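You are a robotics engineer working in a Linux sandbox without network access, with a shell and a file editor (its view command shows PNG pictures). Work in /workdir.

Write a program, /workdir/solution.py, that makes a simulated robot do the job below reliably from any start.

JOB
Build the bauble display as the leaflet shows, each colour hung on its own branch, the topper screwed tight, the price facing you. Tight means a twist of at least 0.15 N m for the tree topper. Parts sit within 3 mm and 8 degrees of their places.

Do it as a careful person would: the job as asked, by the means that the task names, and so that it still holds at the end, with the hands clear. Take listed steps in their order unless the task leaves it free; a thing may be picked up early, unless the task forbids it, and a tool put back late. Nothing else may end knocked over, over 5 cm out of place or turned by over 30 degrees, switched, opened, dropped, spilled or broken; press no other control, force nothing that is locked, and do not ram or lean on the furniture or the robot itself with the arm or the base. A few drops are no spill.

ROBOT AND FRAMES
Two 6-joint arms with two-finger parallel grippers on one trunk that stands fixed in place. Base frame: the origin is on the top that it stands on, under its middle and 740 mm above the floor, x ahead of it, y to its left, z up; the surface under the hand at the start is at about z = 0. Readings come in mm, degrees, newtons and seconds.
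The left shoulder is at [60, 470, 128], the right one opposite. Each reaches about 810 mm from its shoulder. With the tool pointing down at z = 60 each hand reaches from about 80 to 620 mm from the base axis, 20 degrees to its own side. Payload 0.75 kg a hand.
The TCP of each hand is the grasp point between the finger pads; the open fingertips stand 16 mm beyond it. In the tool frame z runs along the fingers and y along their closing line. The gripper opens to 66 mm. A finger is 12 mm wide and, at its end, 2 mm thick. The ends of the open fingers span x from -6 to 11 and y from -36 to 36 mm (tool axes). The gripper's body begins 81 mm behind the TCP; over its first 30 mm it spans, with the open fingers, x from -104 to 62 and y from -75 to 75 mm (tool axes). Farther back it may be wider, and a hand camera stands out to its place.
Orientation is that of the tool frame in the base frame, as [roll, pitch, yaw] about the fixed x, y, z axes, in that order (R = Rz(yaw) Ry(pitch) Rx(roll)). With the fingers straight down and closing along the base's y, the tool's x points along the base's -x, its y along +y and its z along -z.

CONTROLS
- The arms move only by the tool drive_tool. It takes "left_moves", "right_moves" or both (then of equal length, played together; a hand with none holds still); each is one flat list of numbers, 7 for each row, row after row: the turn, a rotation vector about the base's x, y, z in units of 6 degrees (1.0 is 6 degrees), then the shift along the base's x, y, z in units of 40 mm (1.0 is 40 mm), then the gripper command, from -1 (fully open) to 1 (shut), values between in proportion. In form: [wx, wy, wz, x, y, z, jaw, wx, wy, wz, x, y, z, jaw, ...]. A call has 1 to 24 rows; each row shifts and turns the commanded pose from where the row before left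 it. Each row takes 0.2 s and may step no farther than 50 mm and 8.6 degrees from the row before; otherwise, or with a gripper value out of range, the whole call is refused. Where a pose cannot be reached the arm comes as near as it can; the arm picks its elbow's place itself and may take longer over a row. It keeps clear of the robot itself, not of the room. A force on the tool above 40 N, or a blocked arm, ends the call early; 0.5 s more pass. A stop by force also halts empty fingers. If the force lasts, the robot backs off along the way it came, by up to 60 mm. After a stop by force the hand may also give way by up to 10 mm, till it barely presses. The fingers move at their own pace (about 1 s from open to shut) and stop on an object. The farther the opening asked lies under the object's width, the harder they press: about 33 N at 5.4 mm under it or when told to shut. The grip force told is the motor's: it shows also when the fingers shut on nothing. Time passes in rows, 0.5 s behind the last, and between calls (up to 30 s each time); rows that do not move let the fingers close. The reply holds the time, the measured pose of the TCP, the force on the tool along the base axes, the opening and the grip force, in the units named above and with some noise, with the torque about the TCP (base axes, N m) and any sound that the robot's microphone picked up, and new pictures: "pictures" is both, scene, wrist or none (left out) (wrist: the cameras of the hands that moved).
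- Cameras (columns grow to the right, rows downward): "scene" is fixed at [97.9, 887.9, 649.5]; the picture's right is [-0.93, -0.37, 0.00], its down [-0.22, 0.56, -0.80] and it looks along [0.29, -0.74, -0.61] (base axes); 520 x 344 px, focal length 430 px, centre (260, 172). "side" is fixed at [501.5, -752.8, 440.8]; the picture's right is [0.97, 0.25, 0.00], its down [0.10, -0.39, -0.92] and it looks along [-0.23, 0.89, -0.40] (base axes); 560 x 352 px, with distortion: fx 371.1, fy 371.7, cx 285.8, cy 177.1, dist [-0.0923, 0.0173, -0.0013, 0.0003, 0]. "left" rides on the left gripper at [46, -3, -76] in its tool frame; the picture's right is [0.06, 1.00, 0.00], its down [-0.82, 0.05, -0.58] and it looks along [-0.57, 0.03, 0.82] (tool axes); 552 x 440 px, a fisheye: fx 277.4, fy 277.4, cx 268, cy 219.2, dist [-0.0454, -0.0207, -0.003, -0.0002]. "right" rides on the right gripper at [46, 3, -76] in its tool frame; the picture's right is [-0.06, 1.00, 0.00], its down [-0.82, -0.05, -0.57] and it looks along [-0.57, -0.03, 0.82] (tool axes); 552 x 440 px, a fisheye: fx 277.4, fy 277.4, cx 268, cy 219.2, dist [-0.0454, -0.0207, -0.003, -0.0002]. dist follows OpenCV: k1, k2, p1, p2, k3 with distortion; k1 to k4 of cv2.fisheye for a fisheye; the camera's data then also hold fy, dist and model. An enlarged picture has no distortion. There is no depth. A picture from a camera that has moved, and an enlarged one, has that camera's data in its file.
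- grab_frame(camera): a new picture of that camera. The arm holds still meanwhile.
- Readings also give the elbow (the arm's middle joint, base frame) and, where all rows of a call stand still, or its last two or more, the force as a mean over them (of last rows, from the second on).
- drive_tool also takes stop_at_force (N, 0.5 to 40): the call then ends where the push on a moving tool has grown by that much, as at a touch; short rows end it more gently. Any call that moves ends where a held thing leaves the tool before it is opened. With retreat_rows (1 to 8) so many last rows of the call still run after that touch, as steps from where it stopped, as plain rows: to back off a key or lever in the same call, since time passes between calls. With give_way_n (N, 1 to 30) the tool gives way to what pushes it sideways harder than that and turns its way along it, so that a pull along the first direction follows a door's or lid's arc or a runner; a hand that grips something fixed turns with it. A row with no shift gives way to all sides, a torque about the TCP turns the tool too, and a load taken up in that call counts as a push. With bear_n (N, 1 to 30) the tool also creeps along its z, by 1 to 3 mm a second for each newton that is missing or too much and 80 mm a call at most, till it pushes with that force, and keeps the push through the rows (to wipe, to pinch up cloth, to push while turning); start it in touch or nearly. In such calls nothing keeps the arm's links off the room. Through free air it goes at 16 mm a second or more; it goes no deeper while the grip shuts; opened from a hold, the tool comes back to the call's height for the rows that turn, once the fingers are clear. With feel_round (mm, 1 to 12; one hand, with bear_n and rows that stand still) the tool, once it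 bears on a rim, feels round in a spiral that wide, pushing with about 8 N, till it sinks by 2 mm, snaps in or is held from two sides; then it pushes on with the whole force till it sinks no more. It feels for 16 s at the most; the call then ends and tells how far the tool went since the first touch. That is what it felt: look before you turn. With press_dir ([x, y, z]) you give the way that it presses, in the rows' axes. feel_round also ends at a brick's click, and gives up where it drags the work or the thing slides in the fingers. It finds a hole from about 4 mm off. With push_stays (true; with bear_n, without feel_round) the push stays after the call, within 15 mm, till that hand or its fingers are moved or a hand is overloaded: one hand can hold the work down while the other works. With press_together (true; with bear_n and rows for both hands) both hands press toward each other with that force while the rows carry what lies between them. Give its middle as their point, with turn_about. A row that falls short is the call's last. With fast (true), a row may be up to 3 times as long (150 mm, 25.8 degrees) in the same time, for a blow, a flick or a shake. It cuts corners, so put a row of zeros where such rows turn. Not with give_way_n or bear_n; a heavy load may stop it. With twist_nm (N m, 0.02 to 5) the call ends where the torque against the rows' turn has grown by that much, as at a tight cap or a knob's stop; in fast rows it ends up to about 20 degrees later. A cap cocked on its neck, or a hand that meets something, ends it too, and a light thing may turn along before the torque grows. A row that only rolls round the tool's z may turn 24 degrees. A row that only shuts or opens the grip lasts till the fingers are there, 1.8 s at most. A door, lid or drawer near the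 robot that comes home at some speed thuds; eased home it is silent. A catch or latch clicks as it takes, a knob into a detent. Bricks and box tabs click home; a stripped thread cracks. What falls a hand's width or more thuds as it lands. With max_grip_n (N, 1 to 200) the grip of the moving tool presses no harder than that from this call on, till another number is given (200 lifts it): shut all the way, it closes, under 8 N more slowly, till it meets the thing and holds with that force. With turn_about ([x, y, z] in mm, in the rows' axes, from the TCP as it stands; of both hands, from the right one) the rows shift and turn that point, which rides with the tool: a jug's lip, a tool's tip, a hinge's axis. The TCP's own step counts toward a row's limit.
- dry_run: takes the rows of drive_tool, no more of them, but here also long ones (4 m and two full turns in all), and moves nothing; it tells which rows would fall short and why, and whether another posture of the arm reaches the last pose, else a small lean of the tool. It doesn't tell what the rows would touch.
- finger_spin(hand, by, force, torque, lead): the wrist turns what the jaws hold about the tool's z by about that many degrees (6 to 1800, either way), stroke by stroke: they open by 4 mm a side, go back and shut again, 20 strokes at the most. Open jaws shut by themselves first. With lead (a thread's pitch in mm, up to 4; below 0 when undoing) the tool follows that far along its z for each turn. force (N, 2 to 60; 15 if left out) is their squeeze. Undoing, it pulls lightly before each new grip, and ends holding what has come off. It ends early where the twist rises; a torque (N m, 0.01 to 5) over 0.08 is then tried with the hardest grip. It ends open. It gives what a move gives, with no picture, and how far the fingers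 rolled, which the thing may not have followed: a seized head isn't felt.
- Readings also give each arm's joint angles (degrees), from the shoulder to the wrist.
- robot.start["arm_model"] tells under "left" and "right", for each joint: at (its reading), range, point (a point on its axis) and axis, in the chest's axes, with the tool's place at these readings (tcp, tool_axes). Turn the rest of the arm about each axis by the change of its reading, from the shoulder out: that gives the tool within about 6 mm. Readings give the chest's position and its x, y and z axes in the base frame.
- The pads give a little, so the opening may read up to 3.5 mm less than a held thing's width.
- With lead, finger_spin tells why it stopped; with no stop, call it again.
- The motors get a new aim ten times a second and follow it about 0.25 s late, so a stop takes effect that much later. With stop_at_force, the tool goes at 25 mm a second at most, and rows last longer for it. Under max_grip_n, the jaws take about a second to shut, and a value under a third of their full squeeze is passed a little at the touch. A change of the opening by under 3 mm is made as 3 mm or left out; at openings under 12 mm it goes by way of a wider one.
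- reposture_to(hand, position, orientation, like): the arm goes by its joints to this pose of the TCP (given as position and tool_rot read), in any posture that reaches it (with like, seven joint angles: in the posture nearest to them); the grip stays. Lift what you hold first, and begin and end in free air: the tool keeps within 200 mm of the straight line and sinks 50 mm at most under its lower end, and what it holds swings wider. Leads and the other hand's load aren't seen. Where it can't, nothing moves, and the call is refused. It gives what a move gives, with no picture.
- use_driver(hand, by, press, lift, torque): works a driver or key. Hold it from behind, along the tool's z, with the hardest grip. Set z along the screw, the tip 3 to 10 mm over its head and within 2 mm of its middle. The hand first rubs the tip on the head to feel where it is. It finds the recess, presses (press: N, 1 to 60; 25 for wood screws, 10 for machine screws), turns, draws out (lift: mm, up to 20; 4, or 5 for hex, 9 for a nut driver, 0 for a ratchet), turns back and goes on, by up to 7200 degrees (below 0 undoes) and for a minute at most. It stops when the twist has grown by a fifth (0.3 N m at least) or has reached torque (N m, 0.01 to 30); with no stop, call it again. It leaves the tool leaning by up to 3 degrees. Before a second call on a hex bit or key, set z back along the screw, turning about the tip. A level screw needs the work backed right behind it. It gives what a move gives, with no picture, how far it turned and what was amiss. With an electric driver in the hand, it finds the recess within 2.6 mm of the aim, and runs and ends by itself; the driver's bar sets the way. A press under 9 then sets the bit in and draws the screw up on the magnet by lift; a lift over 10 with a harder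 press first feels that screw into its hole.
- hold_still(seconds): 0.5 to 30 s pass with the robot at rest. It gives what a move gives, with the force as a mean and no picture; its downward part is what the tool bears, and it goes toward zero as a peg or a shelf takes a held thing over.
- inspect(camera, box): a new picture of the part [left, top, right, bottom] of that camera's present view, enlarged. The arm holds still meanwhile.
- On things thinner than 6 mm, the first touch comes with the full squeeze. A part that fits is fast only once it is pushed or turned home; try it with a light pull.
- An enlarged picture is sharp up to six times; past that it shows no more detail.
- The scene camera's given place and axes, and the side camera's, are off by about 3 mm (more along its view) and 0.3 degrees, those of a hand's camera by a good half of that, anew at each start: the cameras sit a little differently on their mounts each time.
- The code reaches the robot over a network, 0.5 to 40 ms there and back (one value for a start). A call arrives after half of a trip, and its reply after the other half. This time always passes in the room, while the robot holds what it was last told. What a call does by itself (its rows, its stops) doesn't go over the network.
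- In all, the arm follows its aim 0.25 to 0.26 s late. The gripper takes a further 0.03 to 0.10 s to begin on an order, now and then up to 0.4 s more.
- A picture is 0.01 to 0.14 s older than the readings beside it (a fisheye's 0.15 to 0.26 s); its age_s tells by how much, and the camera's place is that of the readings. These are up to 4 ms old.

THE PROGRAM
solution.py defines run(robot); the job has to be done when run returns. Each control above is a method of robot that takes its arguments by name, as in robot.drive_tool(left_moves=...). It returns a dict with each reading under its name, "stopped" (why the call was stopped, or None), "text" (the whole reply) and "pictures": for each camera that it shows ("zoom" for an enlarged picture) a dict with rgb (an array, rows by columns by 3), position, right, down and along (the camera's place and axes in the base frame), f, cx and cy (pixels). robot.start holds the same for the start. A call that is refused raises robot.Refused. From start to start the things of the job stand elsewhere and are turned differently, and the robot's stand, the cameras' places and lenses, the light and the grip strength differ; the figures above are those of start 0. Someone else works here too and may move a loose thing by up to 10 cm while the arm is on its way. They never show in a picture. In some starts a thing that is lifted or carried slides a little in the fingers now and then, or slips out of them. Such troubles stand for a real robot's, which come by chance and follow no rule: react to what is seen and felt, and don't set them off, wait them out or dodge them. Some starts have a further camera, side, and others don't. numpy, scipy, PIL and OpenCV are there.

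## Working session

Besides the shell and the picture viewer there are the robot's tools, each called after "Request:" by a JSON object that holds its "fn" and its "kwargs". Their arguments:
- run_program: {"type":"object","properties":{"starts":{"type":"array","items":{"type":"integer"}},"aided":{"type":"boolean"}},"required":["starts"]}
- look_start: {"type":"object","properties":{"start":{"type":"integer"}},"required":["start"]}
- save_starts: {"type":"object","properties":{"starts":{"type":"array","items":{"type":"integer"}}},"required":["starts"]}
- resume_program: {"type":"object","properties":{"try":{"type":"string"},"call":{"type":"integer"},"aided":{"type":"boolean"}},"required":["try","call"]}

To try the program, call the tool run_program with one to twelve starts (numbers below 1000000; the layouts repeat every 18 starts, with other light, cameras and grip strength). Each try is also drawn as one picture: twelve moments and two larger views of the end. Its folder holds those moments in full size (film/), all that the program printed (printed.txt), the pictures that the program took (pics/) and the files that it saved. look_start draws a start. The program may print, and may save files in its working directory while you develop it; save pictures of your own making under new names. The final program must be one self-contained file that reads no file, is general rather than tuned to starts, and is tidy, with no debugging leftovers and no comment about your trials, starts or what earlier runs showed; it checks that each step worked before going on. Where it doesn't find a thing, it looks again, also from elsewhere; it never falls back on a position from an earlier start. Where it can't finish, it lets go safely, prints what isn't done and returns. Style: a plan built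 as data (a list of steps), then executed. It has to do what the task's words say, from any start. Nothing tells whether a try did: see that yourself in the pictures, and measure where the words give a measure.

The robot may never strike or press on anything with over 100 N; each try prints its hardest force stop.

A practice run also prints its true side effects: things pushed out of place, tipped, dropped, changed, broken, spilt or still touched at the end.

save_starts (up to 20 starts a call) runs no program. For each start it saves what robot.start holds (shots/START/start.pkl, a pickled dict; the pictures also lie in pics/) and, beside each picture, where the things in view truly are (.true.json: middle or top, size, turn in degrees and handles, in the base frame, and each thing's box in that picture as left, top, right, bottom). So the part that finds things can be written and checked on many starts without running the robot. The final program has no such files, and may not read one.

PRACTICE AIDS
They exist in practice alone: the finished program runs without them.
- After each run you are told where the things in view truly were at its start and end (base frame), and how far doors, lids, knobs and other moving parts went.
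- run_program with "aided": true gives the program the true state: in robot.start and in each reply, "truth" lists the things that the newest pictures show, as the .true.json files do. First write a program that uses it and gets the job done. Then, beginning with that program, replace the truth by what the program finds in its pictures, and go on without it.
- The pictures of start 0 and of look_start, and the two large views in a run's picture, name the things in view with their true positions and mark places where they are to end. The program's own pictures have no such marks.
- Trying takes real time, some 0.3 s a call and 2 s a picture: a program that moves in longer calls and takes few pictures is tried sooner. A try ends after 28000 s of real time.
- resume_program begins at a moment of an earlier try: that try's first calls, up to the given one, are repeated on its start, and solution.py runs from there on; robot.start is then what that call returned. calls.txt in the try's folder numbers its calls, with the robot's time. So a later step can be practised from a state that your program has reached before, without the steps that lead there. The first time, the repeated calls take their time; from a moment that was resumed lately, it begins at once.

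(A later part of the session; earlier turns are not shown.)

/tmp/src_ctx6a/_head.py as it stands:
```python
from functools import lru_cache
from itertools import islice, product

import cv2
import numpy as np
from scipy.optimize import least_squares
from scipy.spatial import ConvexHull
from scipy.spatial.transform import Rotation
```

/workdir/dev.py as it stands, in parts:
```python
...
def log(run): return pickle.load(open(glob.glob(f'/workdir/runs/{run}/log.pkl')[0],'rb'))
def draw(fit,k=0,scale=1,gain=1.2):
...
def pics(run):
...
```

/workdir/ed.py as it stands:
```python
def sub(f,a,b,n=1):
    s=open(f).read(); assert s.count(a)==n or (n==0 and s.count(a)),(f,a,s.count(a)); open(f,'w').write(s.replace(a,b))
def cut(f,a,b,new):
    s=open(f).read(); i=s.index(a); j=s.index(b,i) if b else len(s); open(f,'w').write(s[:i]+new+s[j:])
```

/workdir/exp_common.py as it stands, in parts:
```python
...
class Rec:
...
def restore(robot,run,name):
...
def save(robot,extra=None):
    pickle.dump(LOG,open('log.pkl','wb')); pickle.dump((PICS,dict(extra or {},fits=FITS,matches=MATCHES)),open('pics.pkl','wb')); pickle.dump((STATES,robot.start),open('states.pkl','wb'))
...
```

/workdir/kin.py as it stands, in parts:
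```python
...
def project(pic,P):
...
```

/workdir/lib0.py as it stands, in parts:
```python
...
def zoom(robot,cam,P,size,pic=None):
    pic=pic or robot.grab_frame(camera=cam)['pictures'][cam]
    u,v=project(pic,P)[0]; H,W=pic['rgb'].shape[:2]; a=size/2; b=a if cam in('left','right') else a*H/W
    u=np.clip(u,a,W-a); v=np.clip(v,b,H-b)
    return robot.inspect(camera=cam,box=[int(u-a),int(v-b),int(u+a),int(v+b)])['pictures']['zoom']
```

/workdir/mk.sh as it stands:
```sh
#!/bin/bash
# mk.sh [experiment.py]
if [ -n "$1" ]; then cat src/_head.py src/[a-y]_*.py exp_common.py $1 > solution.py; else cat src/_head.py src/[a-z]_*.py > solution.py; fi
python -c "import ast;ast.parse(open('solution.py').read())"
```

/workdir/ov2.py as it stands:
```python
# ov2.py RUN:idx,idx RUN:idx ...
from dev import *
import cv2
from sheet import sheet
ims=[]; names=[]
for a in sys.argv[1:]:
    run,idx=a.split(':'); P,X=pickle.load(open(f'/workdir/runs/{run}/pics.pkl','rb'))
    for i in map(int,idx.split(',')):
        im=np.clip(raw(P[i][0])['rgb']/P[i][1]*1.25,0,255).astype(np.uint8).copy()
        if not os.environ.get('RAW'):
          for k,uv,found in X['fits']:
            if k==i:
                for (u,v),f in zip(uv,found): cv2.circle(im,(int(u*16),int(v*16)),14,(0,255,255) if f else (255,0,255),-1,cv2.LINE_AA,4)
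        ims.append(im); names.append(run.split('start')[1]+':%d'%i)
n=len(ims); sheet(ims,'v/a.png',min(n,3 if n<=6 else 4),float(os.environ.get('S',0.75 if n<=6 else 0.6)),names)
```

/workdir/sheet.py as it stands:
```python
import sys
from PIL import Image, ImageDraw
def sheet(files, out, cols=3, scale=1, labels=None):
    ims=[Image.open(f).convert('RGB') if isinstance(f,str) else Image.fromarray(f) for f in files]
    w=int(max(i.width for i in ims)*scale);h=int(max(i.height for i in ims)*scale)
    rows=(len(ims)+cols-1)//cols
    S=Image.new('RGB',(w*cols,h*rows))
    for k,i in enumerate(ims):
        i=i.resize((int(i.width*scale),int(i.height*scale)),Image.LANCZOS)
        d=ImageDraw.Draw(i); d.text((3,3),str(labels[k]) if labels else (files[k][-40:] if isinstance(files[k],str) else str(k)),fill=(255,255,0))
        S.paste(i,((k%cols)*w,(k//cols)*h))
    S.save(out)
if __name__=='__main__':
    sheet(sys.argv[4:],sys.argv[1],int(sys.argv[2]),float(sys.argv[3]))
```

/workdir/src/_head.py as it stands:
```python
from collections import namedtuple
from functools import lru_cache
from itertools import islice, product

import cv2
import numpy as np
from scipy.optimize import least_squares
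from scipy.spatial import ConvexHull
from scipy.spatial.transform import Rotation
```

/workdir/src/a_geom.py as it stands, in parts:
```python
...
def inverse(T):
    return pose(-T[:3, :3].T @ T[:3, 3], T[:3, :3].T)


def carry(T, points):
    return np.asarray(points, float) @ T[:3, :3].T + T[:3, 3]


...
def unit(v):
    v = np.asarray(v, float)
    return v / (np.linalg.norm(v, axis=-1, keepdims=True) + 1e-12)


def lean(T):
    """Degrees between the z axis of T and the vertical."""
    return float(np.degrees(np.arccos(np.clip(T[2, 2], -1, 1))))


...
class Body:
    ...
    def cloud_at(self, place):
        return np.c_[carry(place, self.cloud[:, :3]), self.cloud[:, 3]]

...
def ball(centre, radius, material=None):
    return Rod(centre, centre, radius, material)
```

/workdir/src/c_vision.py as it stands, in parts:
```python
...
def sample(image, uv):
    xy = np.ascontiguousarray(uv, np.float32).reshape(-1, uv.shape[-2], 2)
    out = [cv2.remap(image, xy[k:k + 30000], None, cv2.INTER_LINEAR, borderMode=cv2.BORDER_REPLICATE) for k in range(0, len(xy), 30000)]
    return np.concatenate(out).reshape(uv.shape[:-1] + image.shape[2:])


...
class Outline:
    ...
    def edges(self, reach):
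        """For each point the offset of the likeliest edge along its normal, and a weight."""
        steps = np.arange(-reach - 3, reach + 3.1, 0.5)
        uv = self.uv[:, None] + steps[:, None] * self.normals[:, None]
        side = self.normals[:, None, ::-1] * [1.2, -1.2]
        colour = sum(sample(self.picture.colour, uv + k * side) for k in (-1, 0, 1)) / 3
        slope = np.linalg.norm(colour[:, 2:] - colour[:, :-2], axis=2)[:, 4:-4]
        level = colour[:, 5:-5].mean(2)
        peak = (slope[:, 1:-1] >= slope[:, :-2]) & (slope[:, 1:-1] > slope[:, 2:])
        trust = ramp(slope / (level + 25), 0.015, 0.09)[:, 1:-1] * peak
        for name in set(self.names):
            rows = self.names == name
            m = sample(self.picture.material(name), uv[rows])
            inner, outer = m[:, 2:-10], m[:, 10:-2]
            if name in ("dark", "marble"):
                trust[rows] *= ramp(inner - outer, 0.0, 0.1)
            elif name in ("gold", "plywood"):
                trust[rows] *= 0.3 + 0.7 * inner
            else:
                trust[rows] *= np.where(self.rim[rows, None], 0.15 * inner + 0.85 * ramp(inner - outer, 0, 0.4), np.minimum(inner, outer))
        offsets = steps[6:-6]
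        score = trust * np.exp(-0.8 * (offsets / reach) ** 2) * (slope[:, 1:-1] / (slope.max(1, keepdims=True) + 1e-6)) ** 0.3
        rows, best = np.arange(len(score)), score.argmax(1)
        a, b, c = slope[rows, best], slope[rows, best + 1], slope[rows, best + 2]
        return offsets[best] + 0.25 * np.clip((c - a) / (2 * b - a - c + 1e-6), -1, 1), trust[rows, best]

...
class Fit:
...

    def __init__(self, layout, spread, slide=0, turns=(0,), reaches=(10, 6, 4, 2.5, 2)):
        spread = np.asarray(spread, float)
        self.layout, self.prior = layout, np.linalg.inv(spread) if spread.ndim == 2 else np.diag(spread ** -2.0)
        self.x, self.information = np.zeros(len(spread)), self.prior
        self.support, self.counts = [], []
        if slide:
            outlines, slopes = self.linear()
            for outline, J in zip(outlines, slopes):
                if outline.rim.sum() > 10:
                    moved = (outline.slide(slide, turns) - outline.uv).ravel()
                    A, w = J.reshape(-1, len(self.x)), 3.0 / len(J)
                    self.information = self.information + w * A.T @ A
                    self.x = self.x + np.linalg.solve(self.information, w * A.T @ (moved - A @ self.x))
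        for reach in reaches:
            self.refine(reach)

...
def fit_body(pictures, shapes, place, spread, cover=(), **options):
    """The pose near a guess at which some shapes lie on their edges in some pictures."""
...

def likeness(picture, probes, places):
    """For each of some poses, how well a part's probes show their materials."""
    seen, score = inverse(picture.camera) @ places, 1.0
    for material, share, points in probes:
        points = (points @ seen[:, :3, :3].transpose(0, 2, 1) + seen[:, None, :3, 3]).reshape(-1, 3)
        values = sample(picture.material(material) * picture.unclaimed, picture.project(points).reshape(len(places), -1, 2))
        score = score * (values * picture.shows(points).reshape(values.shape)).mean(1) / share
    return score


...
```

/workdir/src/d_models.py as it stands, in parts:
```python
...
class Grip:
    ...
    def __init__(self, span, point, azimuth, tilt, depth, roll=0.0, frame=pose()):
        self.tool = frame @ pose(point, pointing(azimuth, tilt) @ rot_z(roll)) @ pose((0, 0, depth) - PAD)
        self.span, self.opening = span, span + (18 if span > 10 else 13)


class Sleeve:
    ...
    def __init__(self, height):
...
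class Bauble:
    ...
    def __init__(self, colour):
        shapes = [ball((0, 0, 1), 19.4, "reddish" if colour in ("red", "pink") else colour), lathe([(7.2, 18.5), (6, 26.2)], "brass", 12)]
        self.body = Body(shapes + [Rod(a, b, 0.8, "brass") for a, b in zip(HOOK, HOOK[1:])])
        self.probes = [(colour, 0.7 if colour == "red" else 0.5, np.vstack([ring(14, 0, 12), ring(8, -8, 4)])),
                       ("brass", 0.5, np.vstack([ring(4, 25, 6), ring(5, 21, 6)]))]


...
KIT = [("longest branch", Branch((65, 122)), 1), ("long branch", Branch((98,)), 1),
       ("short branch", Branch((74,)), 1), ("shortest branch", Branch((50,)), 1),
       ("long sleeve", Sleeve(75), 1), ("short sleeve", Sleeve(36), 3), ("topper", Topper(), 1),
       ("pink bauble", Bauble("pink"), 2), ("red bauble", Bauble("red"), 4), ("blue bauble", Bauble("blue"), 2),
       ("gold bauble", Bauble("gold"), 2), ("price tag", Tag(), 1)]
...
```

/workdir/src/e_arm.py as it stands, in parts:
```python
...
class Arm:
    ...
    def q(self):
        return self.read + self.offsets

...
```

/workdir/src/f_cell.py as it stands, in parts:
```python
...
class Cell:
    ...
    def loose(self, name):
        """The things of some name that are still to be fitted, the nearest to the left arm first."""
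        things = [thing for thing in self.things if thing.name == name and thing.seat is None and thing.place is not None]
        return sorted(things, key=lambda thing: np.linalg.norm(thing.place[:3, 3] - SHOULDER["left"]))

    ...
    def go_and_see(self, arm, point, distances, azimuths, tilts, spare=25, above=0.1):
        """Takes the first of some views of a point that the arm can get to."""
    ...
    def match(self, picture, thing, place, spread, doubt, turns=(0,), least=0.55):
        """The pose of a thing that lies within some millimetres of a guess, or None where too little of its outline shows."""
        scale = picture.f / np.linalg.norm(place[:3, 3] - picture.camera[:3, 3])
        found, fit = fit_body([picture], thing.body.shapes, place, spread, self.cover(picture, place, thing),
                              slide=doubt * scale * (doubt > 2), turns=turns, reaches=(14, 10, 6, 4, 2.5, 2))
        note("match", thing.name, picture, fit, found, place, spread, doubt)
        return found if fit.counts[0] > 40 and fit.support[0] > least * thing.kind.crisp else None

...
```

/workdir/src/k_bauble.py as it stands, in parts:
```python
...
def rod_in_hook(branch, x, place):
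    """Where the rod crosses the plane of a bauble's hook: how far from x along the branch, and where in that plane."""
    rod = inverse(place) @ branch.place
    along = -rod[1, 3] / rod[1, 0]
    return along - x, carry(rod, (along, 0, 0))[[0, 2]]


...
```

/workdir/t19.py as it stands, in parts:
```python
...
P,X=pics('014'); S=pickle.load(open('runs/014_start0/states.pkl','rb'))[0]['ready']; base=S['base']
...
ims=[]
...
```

```bash
cd /workdir && awk '$1>=1062 && $1<=1069 || $1>=1120 && $1<=1129 || $1>=1174 && $1<=1185' runs/034_start439/notes.txt | cut -c1-110; grep -E "^945 " runs/034_start439/notes.txt | cut -c1-110; grep -E "^1039 " runs/034_start439/notes.txt | cut -c1-110
```

```text
1062 match blue bauble pic176 sup 0.46/142 [0.2 0.3 0.2 0.1 0.0 0.0]
1062 match short branch pic176 sup 0.92/189 [0.1 0.0 0.2 -0.0 -0.0 0.0]
1062 rod 1.3 [17.1 35.1]
1067 hook [1.0 0.0 -1.8]
1069 match blue bauble pic177 sup 0.36/199 [-0.4 0.6 0.3 0.3 -0.3 0.1]
1069 match short branch pic177 sup 1.00/26 [0.1 -0.2 -0.1 0.0 0.0 -0.1]
1069 TROUBLE the short branch is not where it was
1121 hook [-0.1 0.7 -3.8]
1123 match blue bauble pic188 sup 0.38/186 [-0.1 0.2 0.0 -0.0 0.1 0.0]
1123 match short branch pic188 sup 0.92/103 [0.7 0.3 -0.8 -0.1 -0.0 -0.1]
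1123 rod -1.0 [-0.5 43.2]
1124 hook [1.3 -0.4 -4.0]
1126 match blue bauble pic189 sup 0.37/189 [0.1 0.2 0.0 -0.1 -0.2 0.0]
1126 match short branch pic189 sup 0.92/98 [0.5 -0.0 -0.6 0.1 0.0 -0.3]
1126 rod -1.9 [-1.6 44.1]
1127 hook [1.5 -1.4 -3.3]
1129 match blue bauble pic190 sup 0.35/185 [0.5 0.3 -0.2 0.1 -0.5 0.0]
1129 match short branch pic190 sup 0.93/76 [0.2 -0.0 -0.4 0.1 0.1 -0.4]
1129 rod -2.1 [-2.2 44.8]
1175 hook [-0.9 1.1 -5.1]
1177 match blue bauble pic200 sup 0.32/183 [0.2 0.3 -0.2 0.2 0.3 -0.0]
1177 match short branch pic200 sup 0.94/108 [0.0 0.5 -1.1 -0.6 -0.1 1.2]
1177 rod 0.7 [2.7 41.6]
1179 hook [-0.5 3.2 -5.6]
1181 match blue bauble pic201 sup 0.33/178 [-0.2 0.3 0.1 0.0 0.0 -0.0]
1181 match short branch pic201 sup 0.92/106 [0.4 -0.1 -0.2 -0.3 -0.1 0.4]
1181 rod 0.8 [2.9 41.8]
1183 hook [-0.5 2.5 -6.7]
1185 match blue bauble pic202 sup 0.33/174 [0.2 0.3 -0.1 0.2 0.1 -0.0]
1185 match short branch pic202 sup 0.93/106 [0.1 0.1 0.0 -0.2 -0.1 0.3]
1185 rod 0.6 [2.7 41.5]
945 match red bauble pic150 sup 0.49/195 [0.6 -0.1 -0.6 -1.1 3.4 -0.3]
945 match longest branch pic150 sup 0.92/178 [-0.0 -0.0 -0.0 0.0 0.0 -0.1]
945 rod 0.6 [4.0 54.7]
1039 match gold bauble pic171 sup 0.77/211 [-0.6 -0.8 -1.5 5.8 0.4 -1.5]
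1039 match long branch pic171 sup 0.96/131 [-0.3 0.5 0.5 0.0 0.0 0.2]
1039 rod 0.5 [7.4 56.0]
```

```bash
cd /workdir && python ov2.py 034_start439:177,188,200,149,150,171 034_start218:198,199,201,184,183; python - <<'E'
from dev import *
L=log('034_start439')
for i in list(range(1117,1128))+list(range(1171,1184)):
    n,k,r=L[i]
    if n=='drive_tool': print(i,r['left_position'],r['left_joint angles'],r['left_contact_force'],np.reshape(k['left_moves'],(-1,7)).sum(0)[3:6]*40)
E
```

```text
1117 [368.4, 178.6, 238.7] [54.9, -4.1, 0.0, 99.9, -28.9, 61.4, 54.6] [8.0, -11.5, 3.7] [-10.73   4.98   3.73]
1118 [364.8, 178.7, 236.9] [55.5, -4.8, 0.0, 101.2, -29.7, 60.7, 55.5] [7.5, -10.1, 4.2] [-3.55  0.59 -2.08]
1119 [362.1, 180.1, 236.2] [55.9, -5.1, 0.0, 101.8, -30.1, 61.0, 56.5] [6.4, -7.4, 1.2] [-3.05  1.88 -2.06]
1120 [360.4, 180.2, 235.0] [56.1, -5.5, 0.0, 102.6, -30.5, 60.3, 56.8] [6.4, -10.5, 5.0] [-0.62 -1.22 -2.66]
1121 [360.6, 179.9, 233.4] [56.2, -5.5, 0.0, 103.0, -30.8, 59.8, 57.3] [-1.2, -1.0, 10.9] [  1.13  -3.24 -15.8 ]
1124 [360.4, 178.7, 232.6] [56.3, -5.4, 0.0, 103.1, -30.9, 59.5, 57.5] [-2.3, 3.2, 9.2] [ 0.65  0.2  -1.23]
1127 [360.5, 178.5, 231.5] [56.1, -5.4, 0.0, 103.1, -30.2, 59.3, 56.1] [-3.5, -1.7, 12.6] [ 1.85  1.61 -1.55]
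1171 [371.4, 177.7, 237.7] [53.9, -3.9, 0.0, 99.7, -27.3, 60.5, 51.1] [8.7, -11.3, 5.0] [-10.98   5.55   4.03]
1172 [368.4, 179.1, 236.6] [54.2, -4.4, 0.0, 100.5, -27.5, 60.4, 51.5] [8.1, -10.7, 4.2] [-3.37  0.88 -1.64]
1173 [365.6, 179.8, 236.4] [54.6, -4.9, 0.0, 101.1, -27.8, 60.3, 52.1] [7.1, -11.1, 4.3] [-2.69  0.66 -1.41]
1174 [364.9, 180.8, 236.1] [54.8, -5.4, 0.0, 101.9, -28.5, 59.8, 52.9] [8.2, -9.6, 6.2] [-1.1   0.31 -3.31]
1175 [364.4, 180.5, 234.7] [54.8, -5.4, 0.0, 102.3, -28.6, 59.4, 53.4] [1.5, -0.2, 14.5] [ -0.11  -4.04 -17.21]
1178 [364.3, 180.4, 234.4] [55.2, -5.4, 0.0, 102.5, -29.5, 59.3, 54.7] [1.3, -1.6, 14.7] [0.2  1.38 1.36]
1179 [364.3, 180.7, 233.4] [55.4, -5.6, 0.0, 103.0, -30.1, 58.8, 55.7] [4.5, -4.1, 17.4] [-1.49 -0.06 -3.45]
1182 [364.0, 180.8, 233.4] [55.4, -5.7, 0.0, 103.2, -30.3, 58.7, 56.2] [3.0, -4.1, 16.6] [-0.68  0.72 -0.13]
1183 [363.6, 180.5, 233.9] [55.7, -5.7, 0.0, 103.3, -30.8, 58.8, 57.1] [4.7, -1.4, 15.5] [-1.07 -0.21 -2.79]
```

View /workdir/v/a.png

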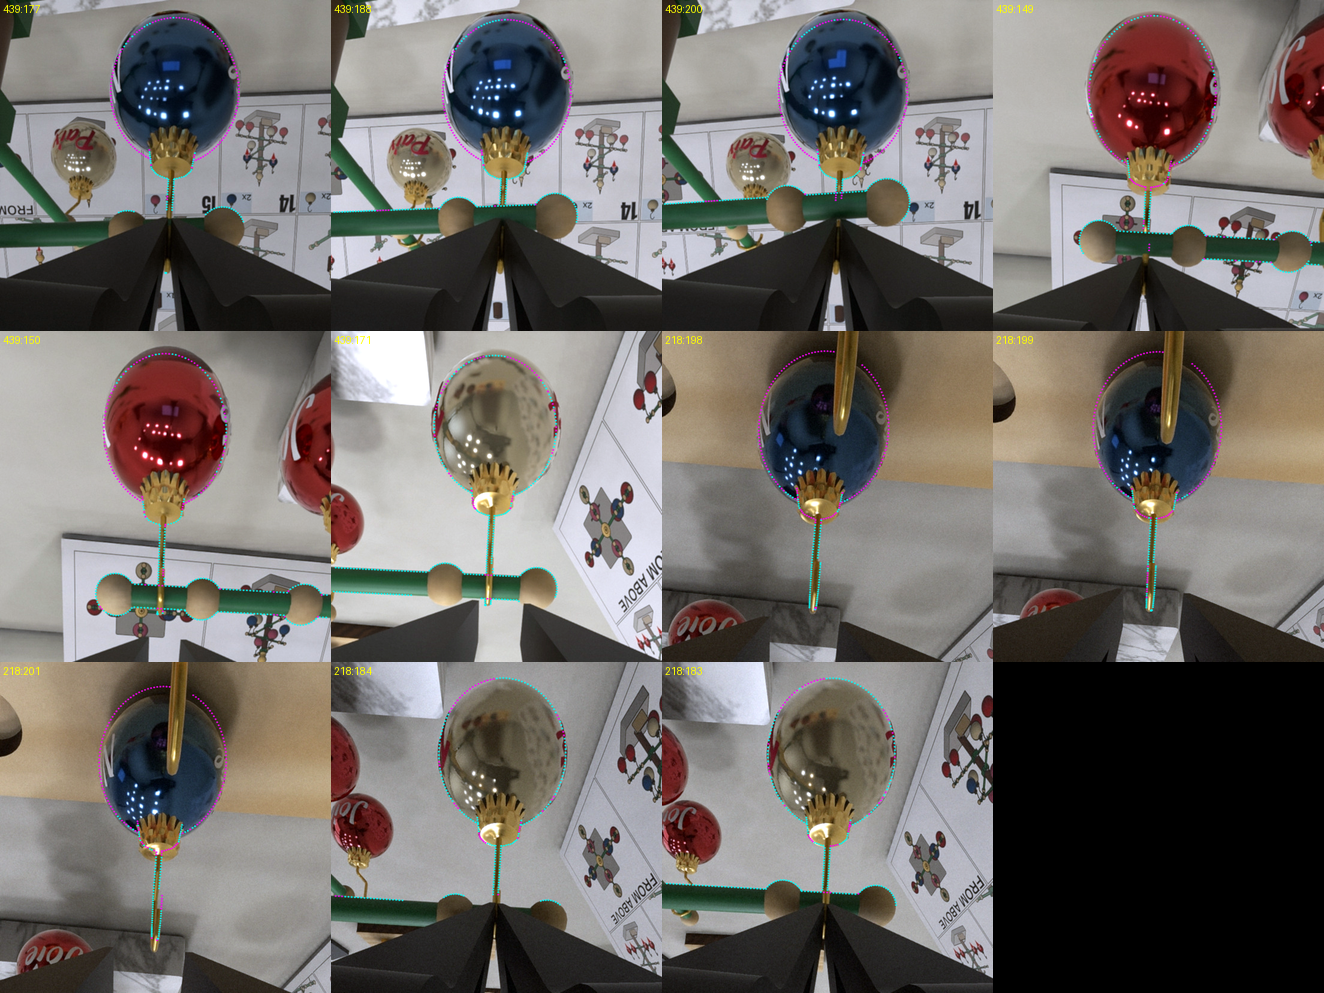

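```bash
cd /workdir && RAW=1 S=1 python ov2.py 034_start439:177,150,171 034_start218:199,184 034_start439:128
```

```text
(no output)
```

View /workdir/v/a.png

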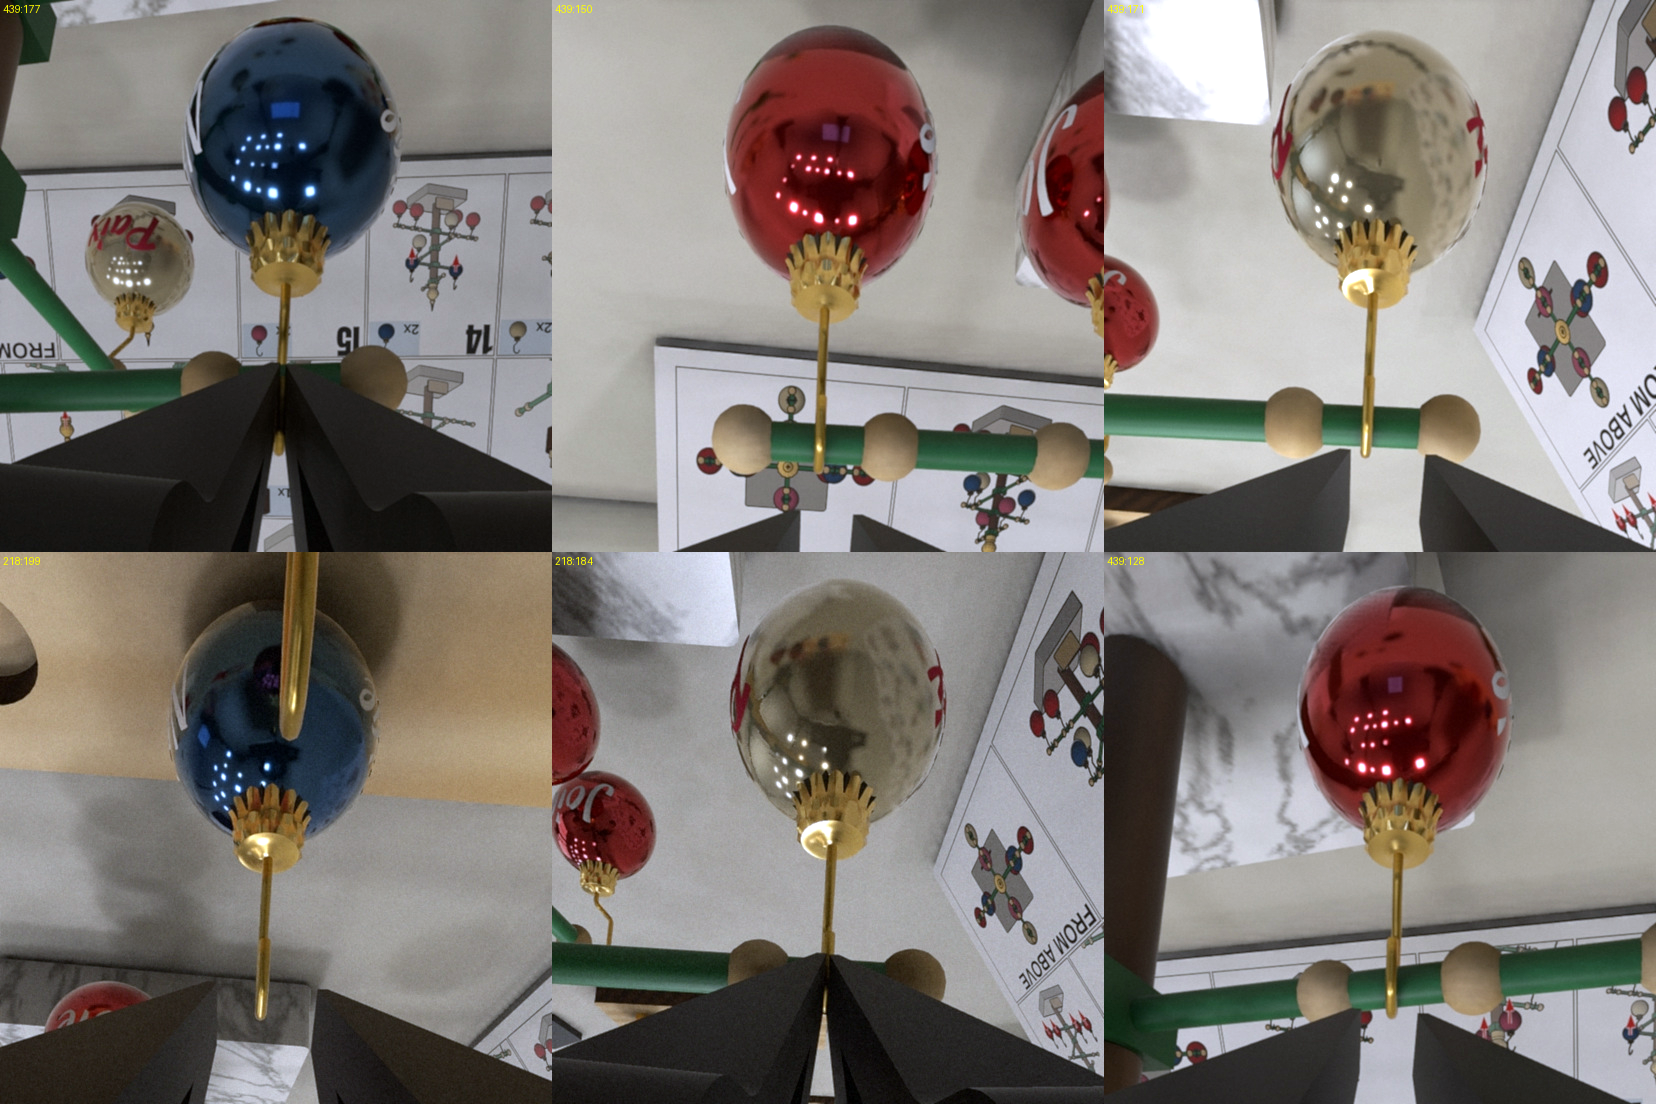

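```bash
cd /workdir && export OMP_NUM_THREADS=1 OPENBLAS_NUM_THREADS=1 && cp -r src src_ctx7a && python - <<'E'
from ed import *
f='src/c_vision.py'
sub(f,'''            elif name in ("gold", "plywood"):
                trust[rows] *= 0.3 + 0.7 * inner
''','''            elif name in ("gold", "plywood"):
                trust[rows] *= 0.3 + 0.7 * inner
            elif name in ("blue", "reddish"):
                trust[rows] *= 0.1 + 0.9 * (1 - outer)
''')
sub(f,'''def likeness(''','''def vary_depth(picture, shapes, place, fit, spread, cover):
    """A mirroring rim shows several edges, and the wrong one gives a wrong distance: tries others along the line of sight."""
    sight, doubt = np.r_[unit(place[:3, 3] - picture.camera[:3, 3]), 0, 0, 0], np.linalg.inv(fit.information)
    way = doubt @ sight / (sight @ doubt @ sight)
    fits = [fit_body([picture], shapes, place, spread, cover, start=fit.x + depth * way, reaches=(4, 2.5, 2)) for depth in range(-9, 10, 3)]
    return max(fits, key=lambda found: found[1].support[0])


def likeness(''')
sub(f,"def __init__(self, layout, spread, slide=0,","def __init__(self, layout, spread, start=0.0, slide=0,")
sub(f,"self.x, self.information = np.zeros(len(spread)), self.prior","self.x, self.information = np.zeros(len(spread)) + start, self.prior")
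sub('src/d_models.py',"ball((0, 0, 1), 19.4,","ball((0, 0, 0), 20,")
E
./mk.sh full.py; cat > t43.py <<'E'
from off import *
from sheet import sheet
run=sys.argv[1]; P,X=pics(run); M=X['matches']; ims=[]; names=[]
want=list(map(int,sys.argv[2:]))
for k,m in enumerate(M):
    if 'bauble' not in m[1]: continue
    hung=np.ndim(m[4])==1 and list(m[4])==[3,3,2,4,4,6]
    if not (m[0] in want if want else hung): continue
    pic=P[m[0]]; kind=[x for n,x,_ in KIT if n==m[1]][0]
    br=[b for b in M if b[0]==m[0] and 'branch' in b[1]]
    cover=[([x for n,x,_ in KIT if n==b[1]][0].body.shapes,b[2]) for b in br]
    scale = pic.f / np.linalg.norm(m[3][:3, 3] - pic.camera[:3, 3])
    t=time.time(); f0,fit=fit_body([pic],kind.body.shapes,m[3],m[4],cover,slide=m[5]*scale*(m[5]>2),reaches=(14,10,6,4,2.5,2))
    t1=time.time(); f1,fit1=vary_depth(pic,kind.body.shapes,m[3],fit,m[4],cover)
    s='%d %s sup %.2f %.2f  d0 %s d1 %s %.1fs %.1fs'%(m[0],m[1][:4],fit.support[0],fit1.support[0],carry(inverse(m[2]),f0[:3,3]),carry(inverse(m[2]),f1[:3,3]),t1-t,time.time()-t1)
    if br:
        B=type('B',(),dict(place=br[0][2])); s+=' rod %s -> %s'%(rod_in_hook(B,0,m[2])[1],rod_in_hook(B,0,f1)[1])
    print(s); ims.append(draw(fit1)); names.append(m[0])
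sheet(ims[:12],'v/a.png',4,0.65,names[:12])
E
python t43.py 034_start439; python t43.py 034_start439 172 173 174 177 188 200 149 150
```

```text
128 red  sup 0.88 0.87  d0 [0.  0.1 0.6] d1 [0.  0.1 0.5] 0.2s 0.4s rod [ 5.1 55.1] -> [ 2.4 54.7]
135 red  sup 0.80 0.79  d0 [ 1.6 -0.2  1.9] d1 [ 1.8 -0.2  2.2] 0.1s 0.4s rod [ 7.  56.5] -> [ 2.3 54.4]
143 red  sup 0.85 0.87  d0 [0.6 0.  1.5] d1 [0.6 0.  1.5] 0.1s 0.3s rod [ 7.9 56.4] -> [ 3.5 55.3]
150 red  sup 0.84 0.84  d0 [ 0.5 -0.5  0.2] d1 [ 0.5 -0.5  0.2] 0.2s 0.4s rod [ 4.  54.7] -> [ 3.6 54.5]
158 gold sup 0.75 0.74  d0 [-1.1 -0.2 -0.1] d1 [-1.1 -0.2 -0.1] 0.1s 0.4s rod [ 5.9 55. ] -> [ 5.1 55.3]
171 gold sup 0.76 0.78  d0 [ 1.2 -0.4  1.1] d1 [ 1.4 -0.4  1.4] 0.1s 0.3s rod [ 7.4 56. ] -> [ 2.9 54.8]
218 blue sup 0.78 0.81  d0 [-3.7  0.  -0.7] d1 [-3.9  0.1 -0.9] 0.1s 0.4s rod [ 4.9 53.6] -> [ 3.  55.2]
219 blue sup 0.78 0.82  d0 [ 0.1  0.  -0.7] d1 [ 0.6 -0.  -0. ] 0.1s 0.3s rod [ 0.3 53.9] -> [ 0.6 53.9]
226 blue sup 0.74 0.77  d0 [ 0.8 -0.3  0.1] d1 [ 1.4 -0.   0.7] 0.2s 0.3s rod [ 0.8 54.3] -> [ 0.6 53.6]
234 pink sup 0.73 0.78  d0 [0.9 1.  0.4] d1 [-0.7  0.9 -0.8] 0.1s 0.4s rod [ 2.3 55.2] -> [ 4.5 55.9]
241 pink sup 0.71 0.74  d0 [1.2 0.4 1. ] d1 [1.7 0.2 1.7] 0.1s 0.3s rod [ 3.5 55.7] -> [ 1.1 54.1]
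149 red  sup 0.75 0.77  d0 [ 1.4 -0.   2.3] d1 [ 1.4 -0.   2.3] 0.1s 0.4s rod [-0.3 47.4] -> [-0.9 45.1]
150 red  sup 0.84 0.84  d0 [ 0.5 -0.5  0.2] d1 [ 0.5 -0.5  0.2] 0.1s 0.4s rod [ 4.  54.7] -> [ 3.6 54.5]
172 blue sup 0.72 0.72  d0 [-3.9 -0.1  1.2] d1 [-3.9 -0.1  1.2] 0.1s 0.3s
173 blue sup 0.53 0.55  d0 [-1.3 -0.  -1. ] d1 [0.4 0.3 0.6] 0.1s 0.3s
174 blue sup 0.44 0.48  d0 [3.1 0.  3.2] d1 [-1.8 -0.  -0.2] 0.1s 0.3s
174 blue sup 0.76 0.88  d0 [-2.8 -0.1  0.8] d1 [-2.8 -0.1  0.9] 0.1s 0.3s
177 blue sup 0.79 0.81  d0 [-0.9  0.1 -2.1] d1 [-0.9  0.1 -2.1] 0.1s 0.3s rod [-1.5 46.4] -> [ 3.9 48.3]
188 blue sup 0.74 0.76  d0 [-0.6 -0.4 -1.5] d1 [-0.6 -0.4 -1.5] 0.1s 0.3s rod [-0.5 43.2] -> [ 3.1 44.6]
200 blue sup 0.76 0.76  d0 [-0.2 -0.2 -1.6] d1 [-0.4 -0.3 -1.6] 0.1s 0.4s rod [ 2.7 41.6] -> [ 6.5 42.9]
```

View /workdir/v/a.png

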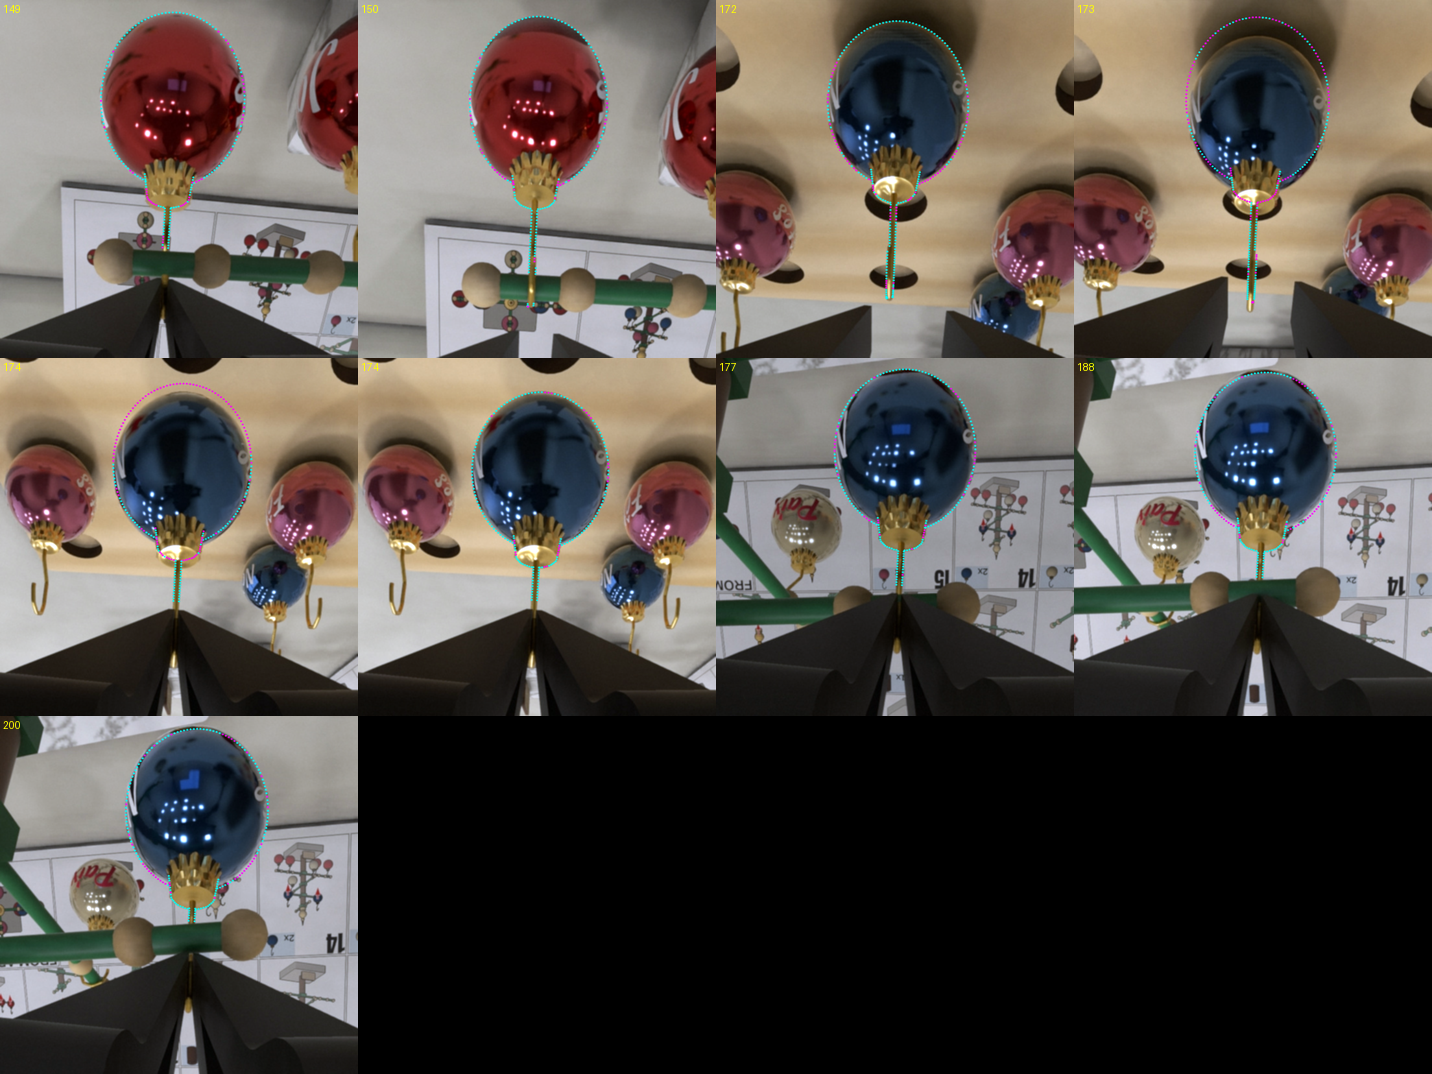

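```bash
cd /workdir && grep "mark ready" runs/034_start218/notes.txt && cat > e11.py <<'E'
def run(robot):
    robot=Rec(robot)
    try:
        c=restore(robot,'034_start218','ready'); arm=c.left
        for name,azs in (('gold bauble',(0,-25,-45)),('pink bauble',(0,))):
            t=c.loose(name)[0]
            for az in azs:
                if c.go_and_see(arm,carry(t.place,(0,0,20)),(140,160,180),(az,),(30,20,10,0),8,0.2):
                    pic=arm.zoom(t.body.cloud_at(t.place)[:,:3].tolist()+[carry(t.place,(0,0,-20))],25)
                    c.match(pic,t,t.place,[5,5,2,1,1,5],8); print(name,az,carry(inverse(t.place),pic.camera[:3,3]))
    except Exception: print(traceback.format_exc()[-700:])
    finally: save(robot)
E
./mk.sh e11.py
```

```text
66 == mark ready
```

Request:
{"fn": "resume_program", "kwargs": {"try": "034_start218", "call": 66}}

```text
start 218: the program ran to its end; ended at 108 s after 18 calls; force stops 0; side effects: none; picture: runs/035_start218/film.png
truly, at the start (base frame, mm): marble base middle [393.0, 161.0, 141.0], turned -107.0 degrees; long sleeve middle [467.0, -25.0, 38.0], turned -104.0 degrees; longest branch middle [420.0, -227.0, 7.0], turned 10.0 degrees; hooked bauble middle [292.0, 482.0, 47.0], turned -88.0 degrees; hooked bauble middle [354.0, 424.0, 47.0], turned -88.0 degrees; hooked bauble middle [357.0, 364.0, 47.0], turned -88.0 degrees; hooked bauble middle [472.0, 489.0, 47.0], turned -88.0 degrees; short sleeve middle [185.0, 187.0, 18.0], turned -74.0 degrees; long branch middle [341.0, -160.0, 7.0], turned 0.0 degrees; hooked bauble middle [297.0, 362.0, 47.0], turned -88.0 degrees; hooked bauble middle [412.0, 486.0, 47.0], turned -88.0 degrees; short sleeve middle [261.0, 171.0,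 18.0], turned -120.0 degrees; short branch middle [440.0, -108.0, 7.0], turned -2.0 degrees; hooked bauble middle [352.0, 484.0, 47.0], turned -88.0 degrees; hooked bauble middle [416.0, 367.0, 47.0], turned -88.0 degrees; short sleeve middle [267.0, 274.0, 18.0], turned -111.0 degrees
truly, at the end (base frame, mm): marble base middle [393.0, 161.0, 141.0], turned -107.0 degrees; long sleeve middle [467.0, -25.0, 38.0], turned -104.0 degrees; longest branch middle [420.0, -227.0, 7.0], turned 10.0 degrees; hooked bauble middle [292.0, 482.0, 47.0], turned -88.0 degrees; hooked bauble middle [354.0, 424.0, 47.0], turned -88.0 degrees; hooked bauble middle [357.0, 364.0, 47.0], turned -88.0 degrees; hooked bauble middle [472.0, 489.0, 47.0], turned -88.0 degrees; short sleeve middle [185.0, 187.0, 18.0], turned -74.0 degrees; long branch middle [341.0, -160.0, 7.0], turned 0.0 degrees; hooked bauble middle [297.0, 362.0, 47.0], turned -88.0 degrees; hooked bauble middle [412.0, 486.0, 47.0], turned -88.0 degrees; short sleeve middle [261.0, 171.0, 18.0], turned -120.0 degrees; short branch middle [440.0, -108.0, 7.0], turned -2.0 degrees; hooked bauble middle [352.0, 484.0, 47.0], turned -88.0 degrees; hooked bauble middle [416.0, 367.0, 47.0], turned -88.0 degrees; short sleeve middle [267.0, 274.0, 18.0], turned -111.0 degrees
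gold bauble 0 [ -7.9 113.6 104.4]
gold bauble -25 [ 34.9  88.2 121.4]
gold bauble -45 [ 49.7  59.  137.5]
pink bauble 0 [ -1.8  97.7 121.2]
```

```bash
cd /workdir && export OMP_NUM_THREADS=1 && cat > t44.py <<'E'
from off import *
from sheet import sheet
ims=[]
P,X=pics('035_start218')
for m in X['matches']:
    pic=P[m[0]]; kind=[x for n,x,_ in KIT if n==m[1]][0]
    T,fit=fit_body([pic],kind.body.shapes,m[2],[5,5,3,1,1,5],reaches=(6,4,2.5,2)); T,fit=vary_depth(pic,kind.body.shapes,m[2],fit,[5,5,3,1,1,5],[]); print(fit.support,T[:3,3],lean(T))
    eye=carry(inverse(T),pic.camera[:3,3]); n=unit(eye-[0,0,20]); side=unit(np.cross([0,0,1],n)); up=np.cross(n,side)
    k=9; rs=np.arange(-23,23,1/k); zs=np.arange(38,-38,-1/k)
    pts=rs[None,:,None]*side+zs[:,None,None]*up+[0,0,20]
    uv=pic.project(carry(inverse(pic.camera)@T,pts.reshape(-1,3))).reshape(len(zs),len(rs),2)
    im=np.clip(sample(pic.colour,uv)*1.4,0,255).astype(np.uint8).copy()
    p=fit.outlines[0].points; e=eye-[0,0,20]; p=p-[0,0,20]
    t=(0-e@n)/((p-e)@n); q=e+t[:,None]*(p-e)
    for a,z in zip(q@side,q@up): cv2.circle(im,(int((a+23)*k),int((38-z)*k)),1,(0,255,255),-1)
    ims.append(im)
sheet(ims,'v/a.png',4,1,list(range(4)))
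E
python t44.py
```

```text
[np.float64(0.882183908045977)] [295.7 355.3  27.9] 0.4875433412753333
[np.float64(0.9023746701846965)] [296.  355.5  27.6] 0.5567469647005081
[np.float64(0.9195402298850575)] [295.8 355.3  27.9] 0.1670672357909737
[np.float64(0.7973333333333333)] [295.  415.7  27.8] 0.30570281664960963
```

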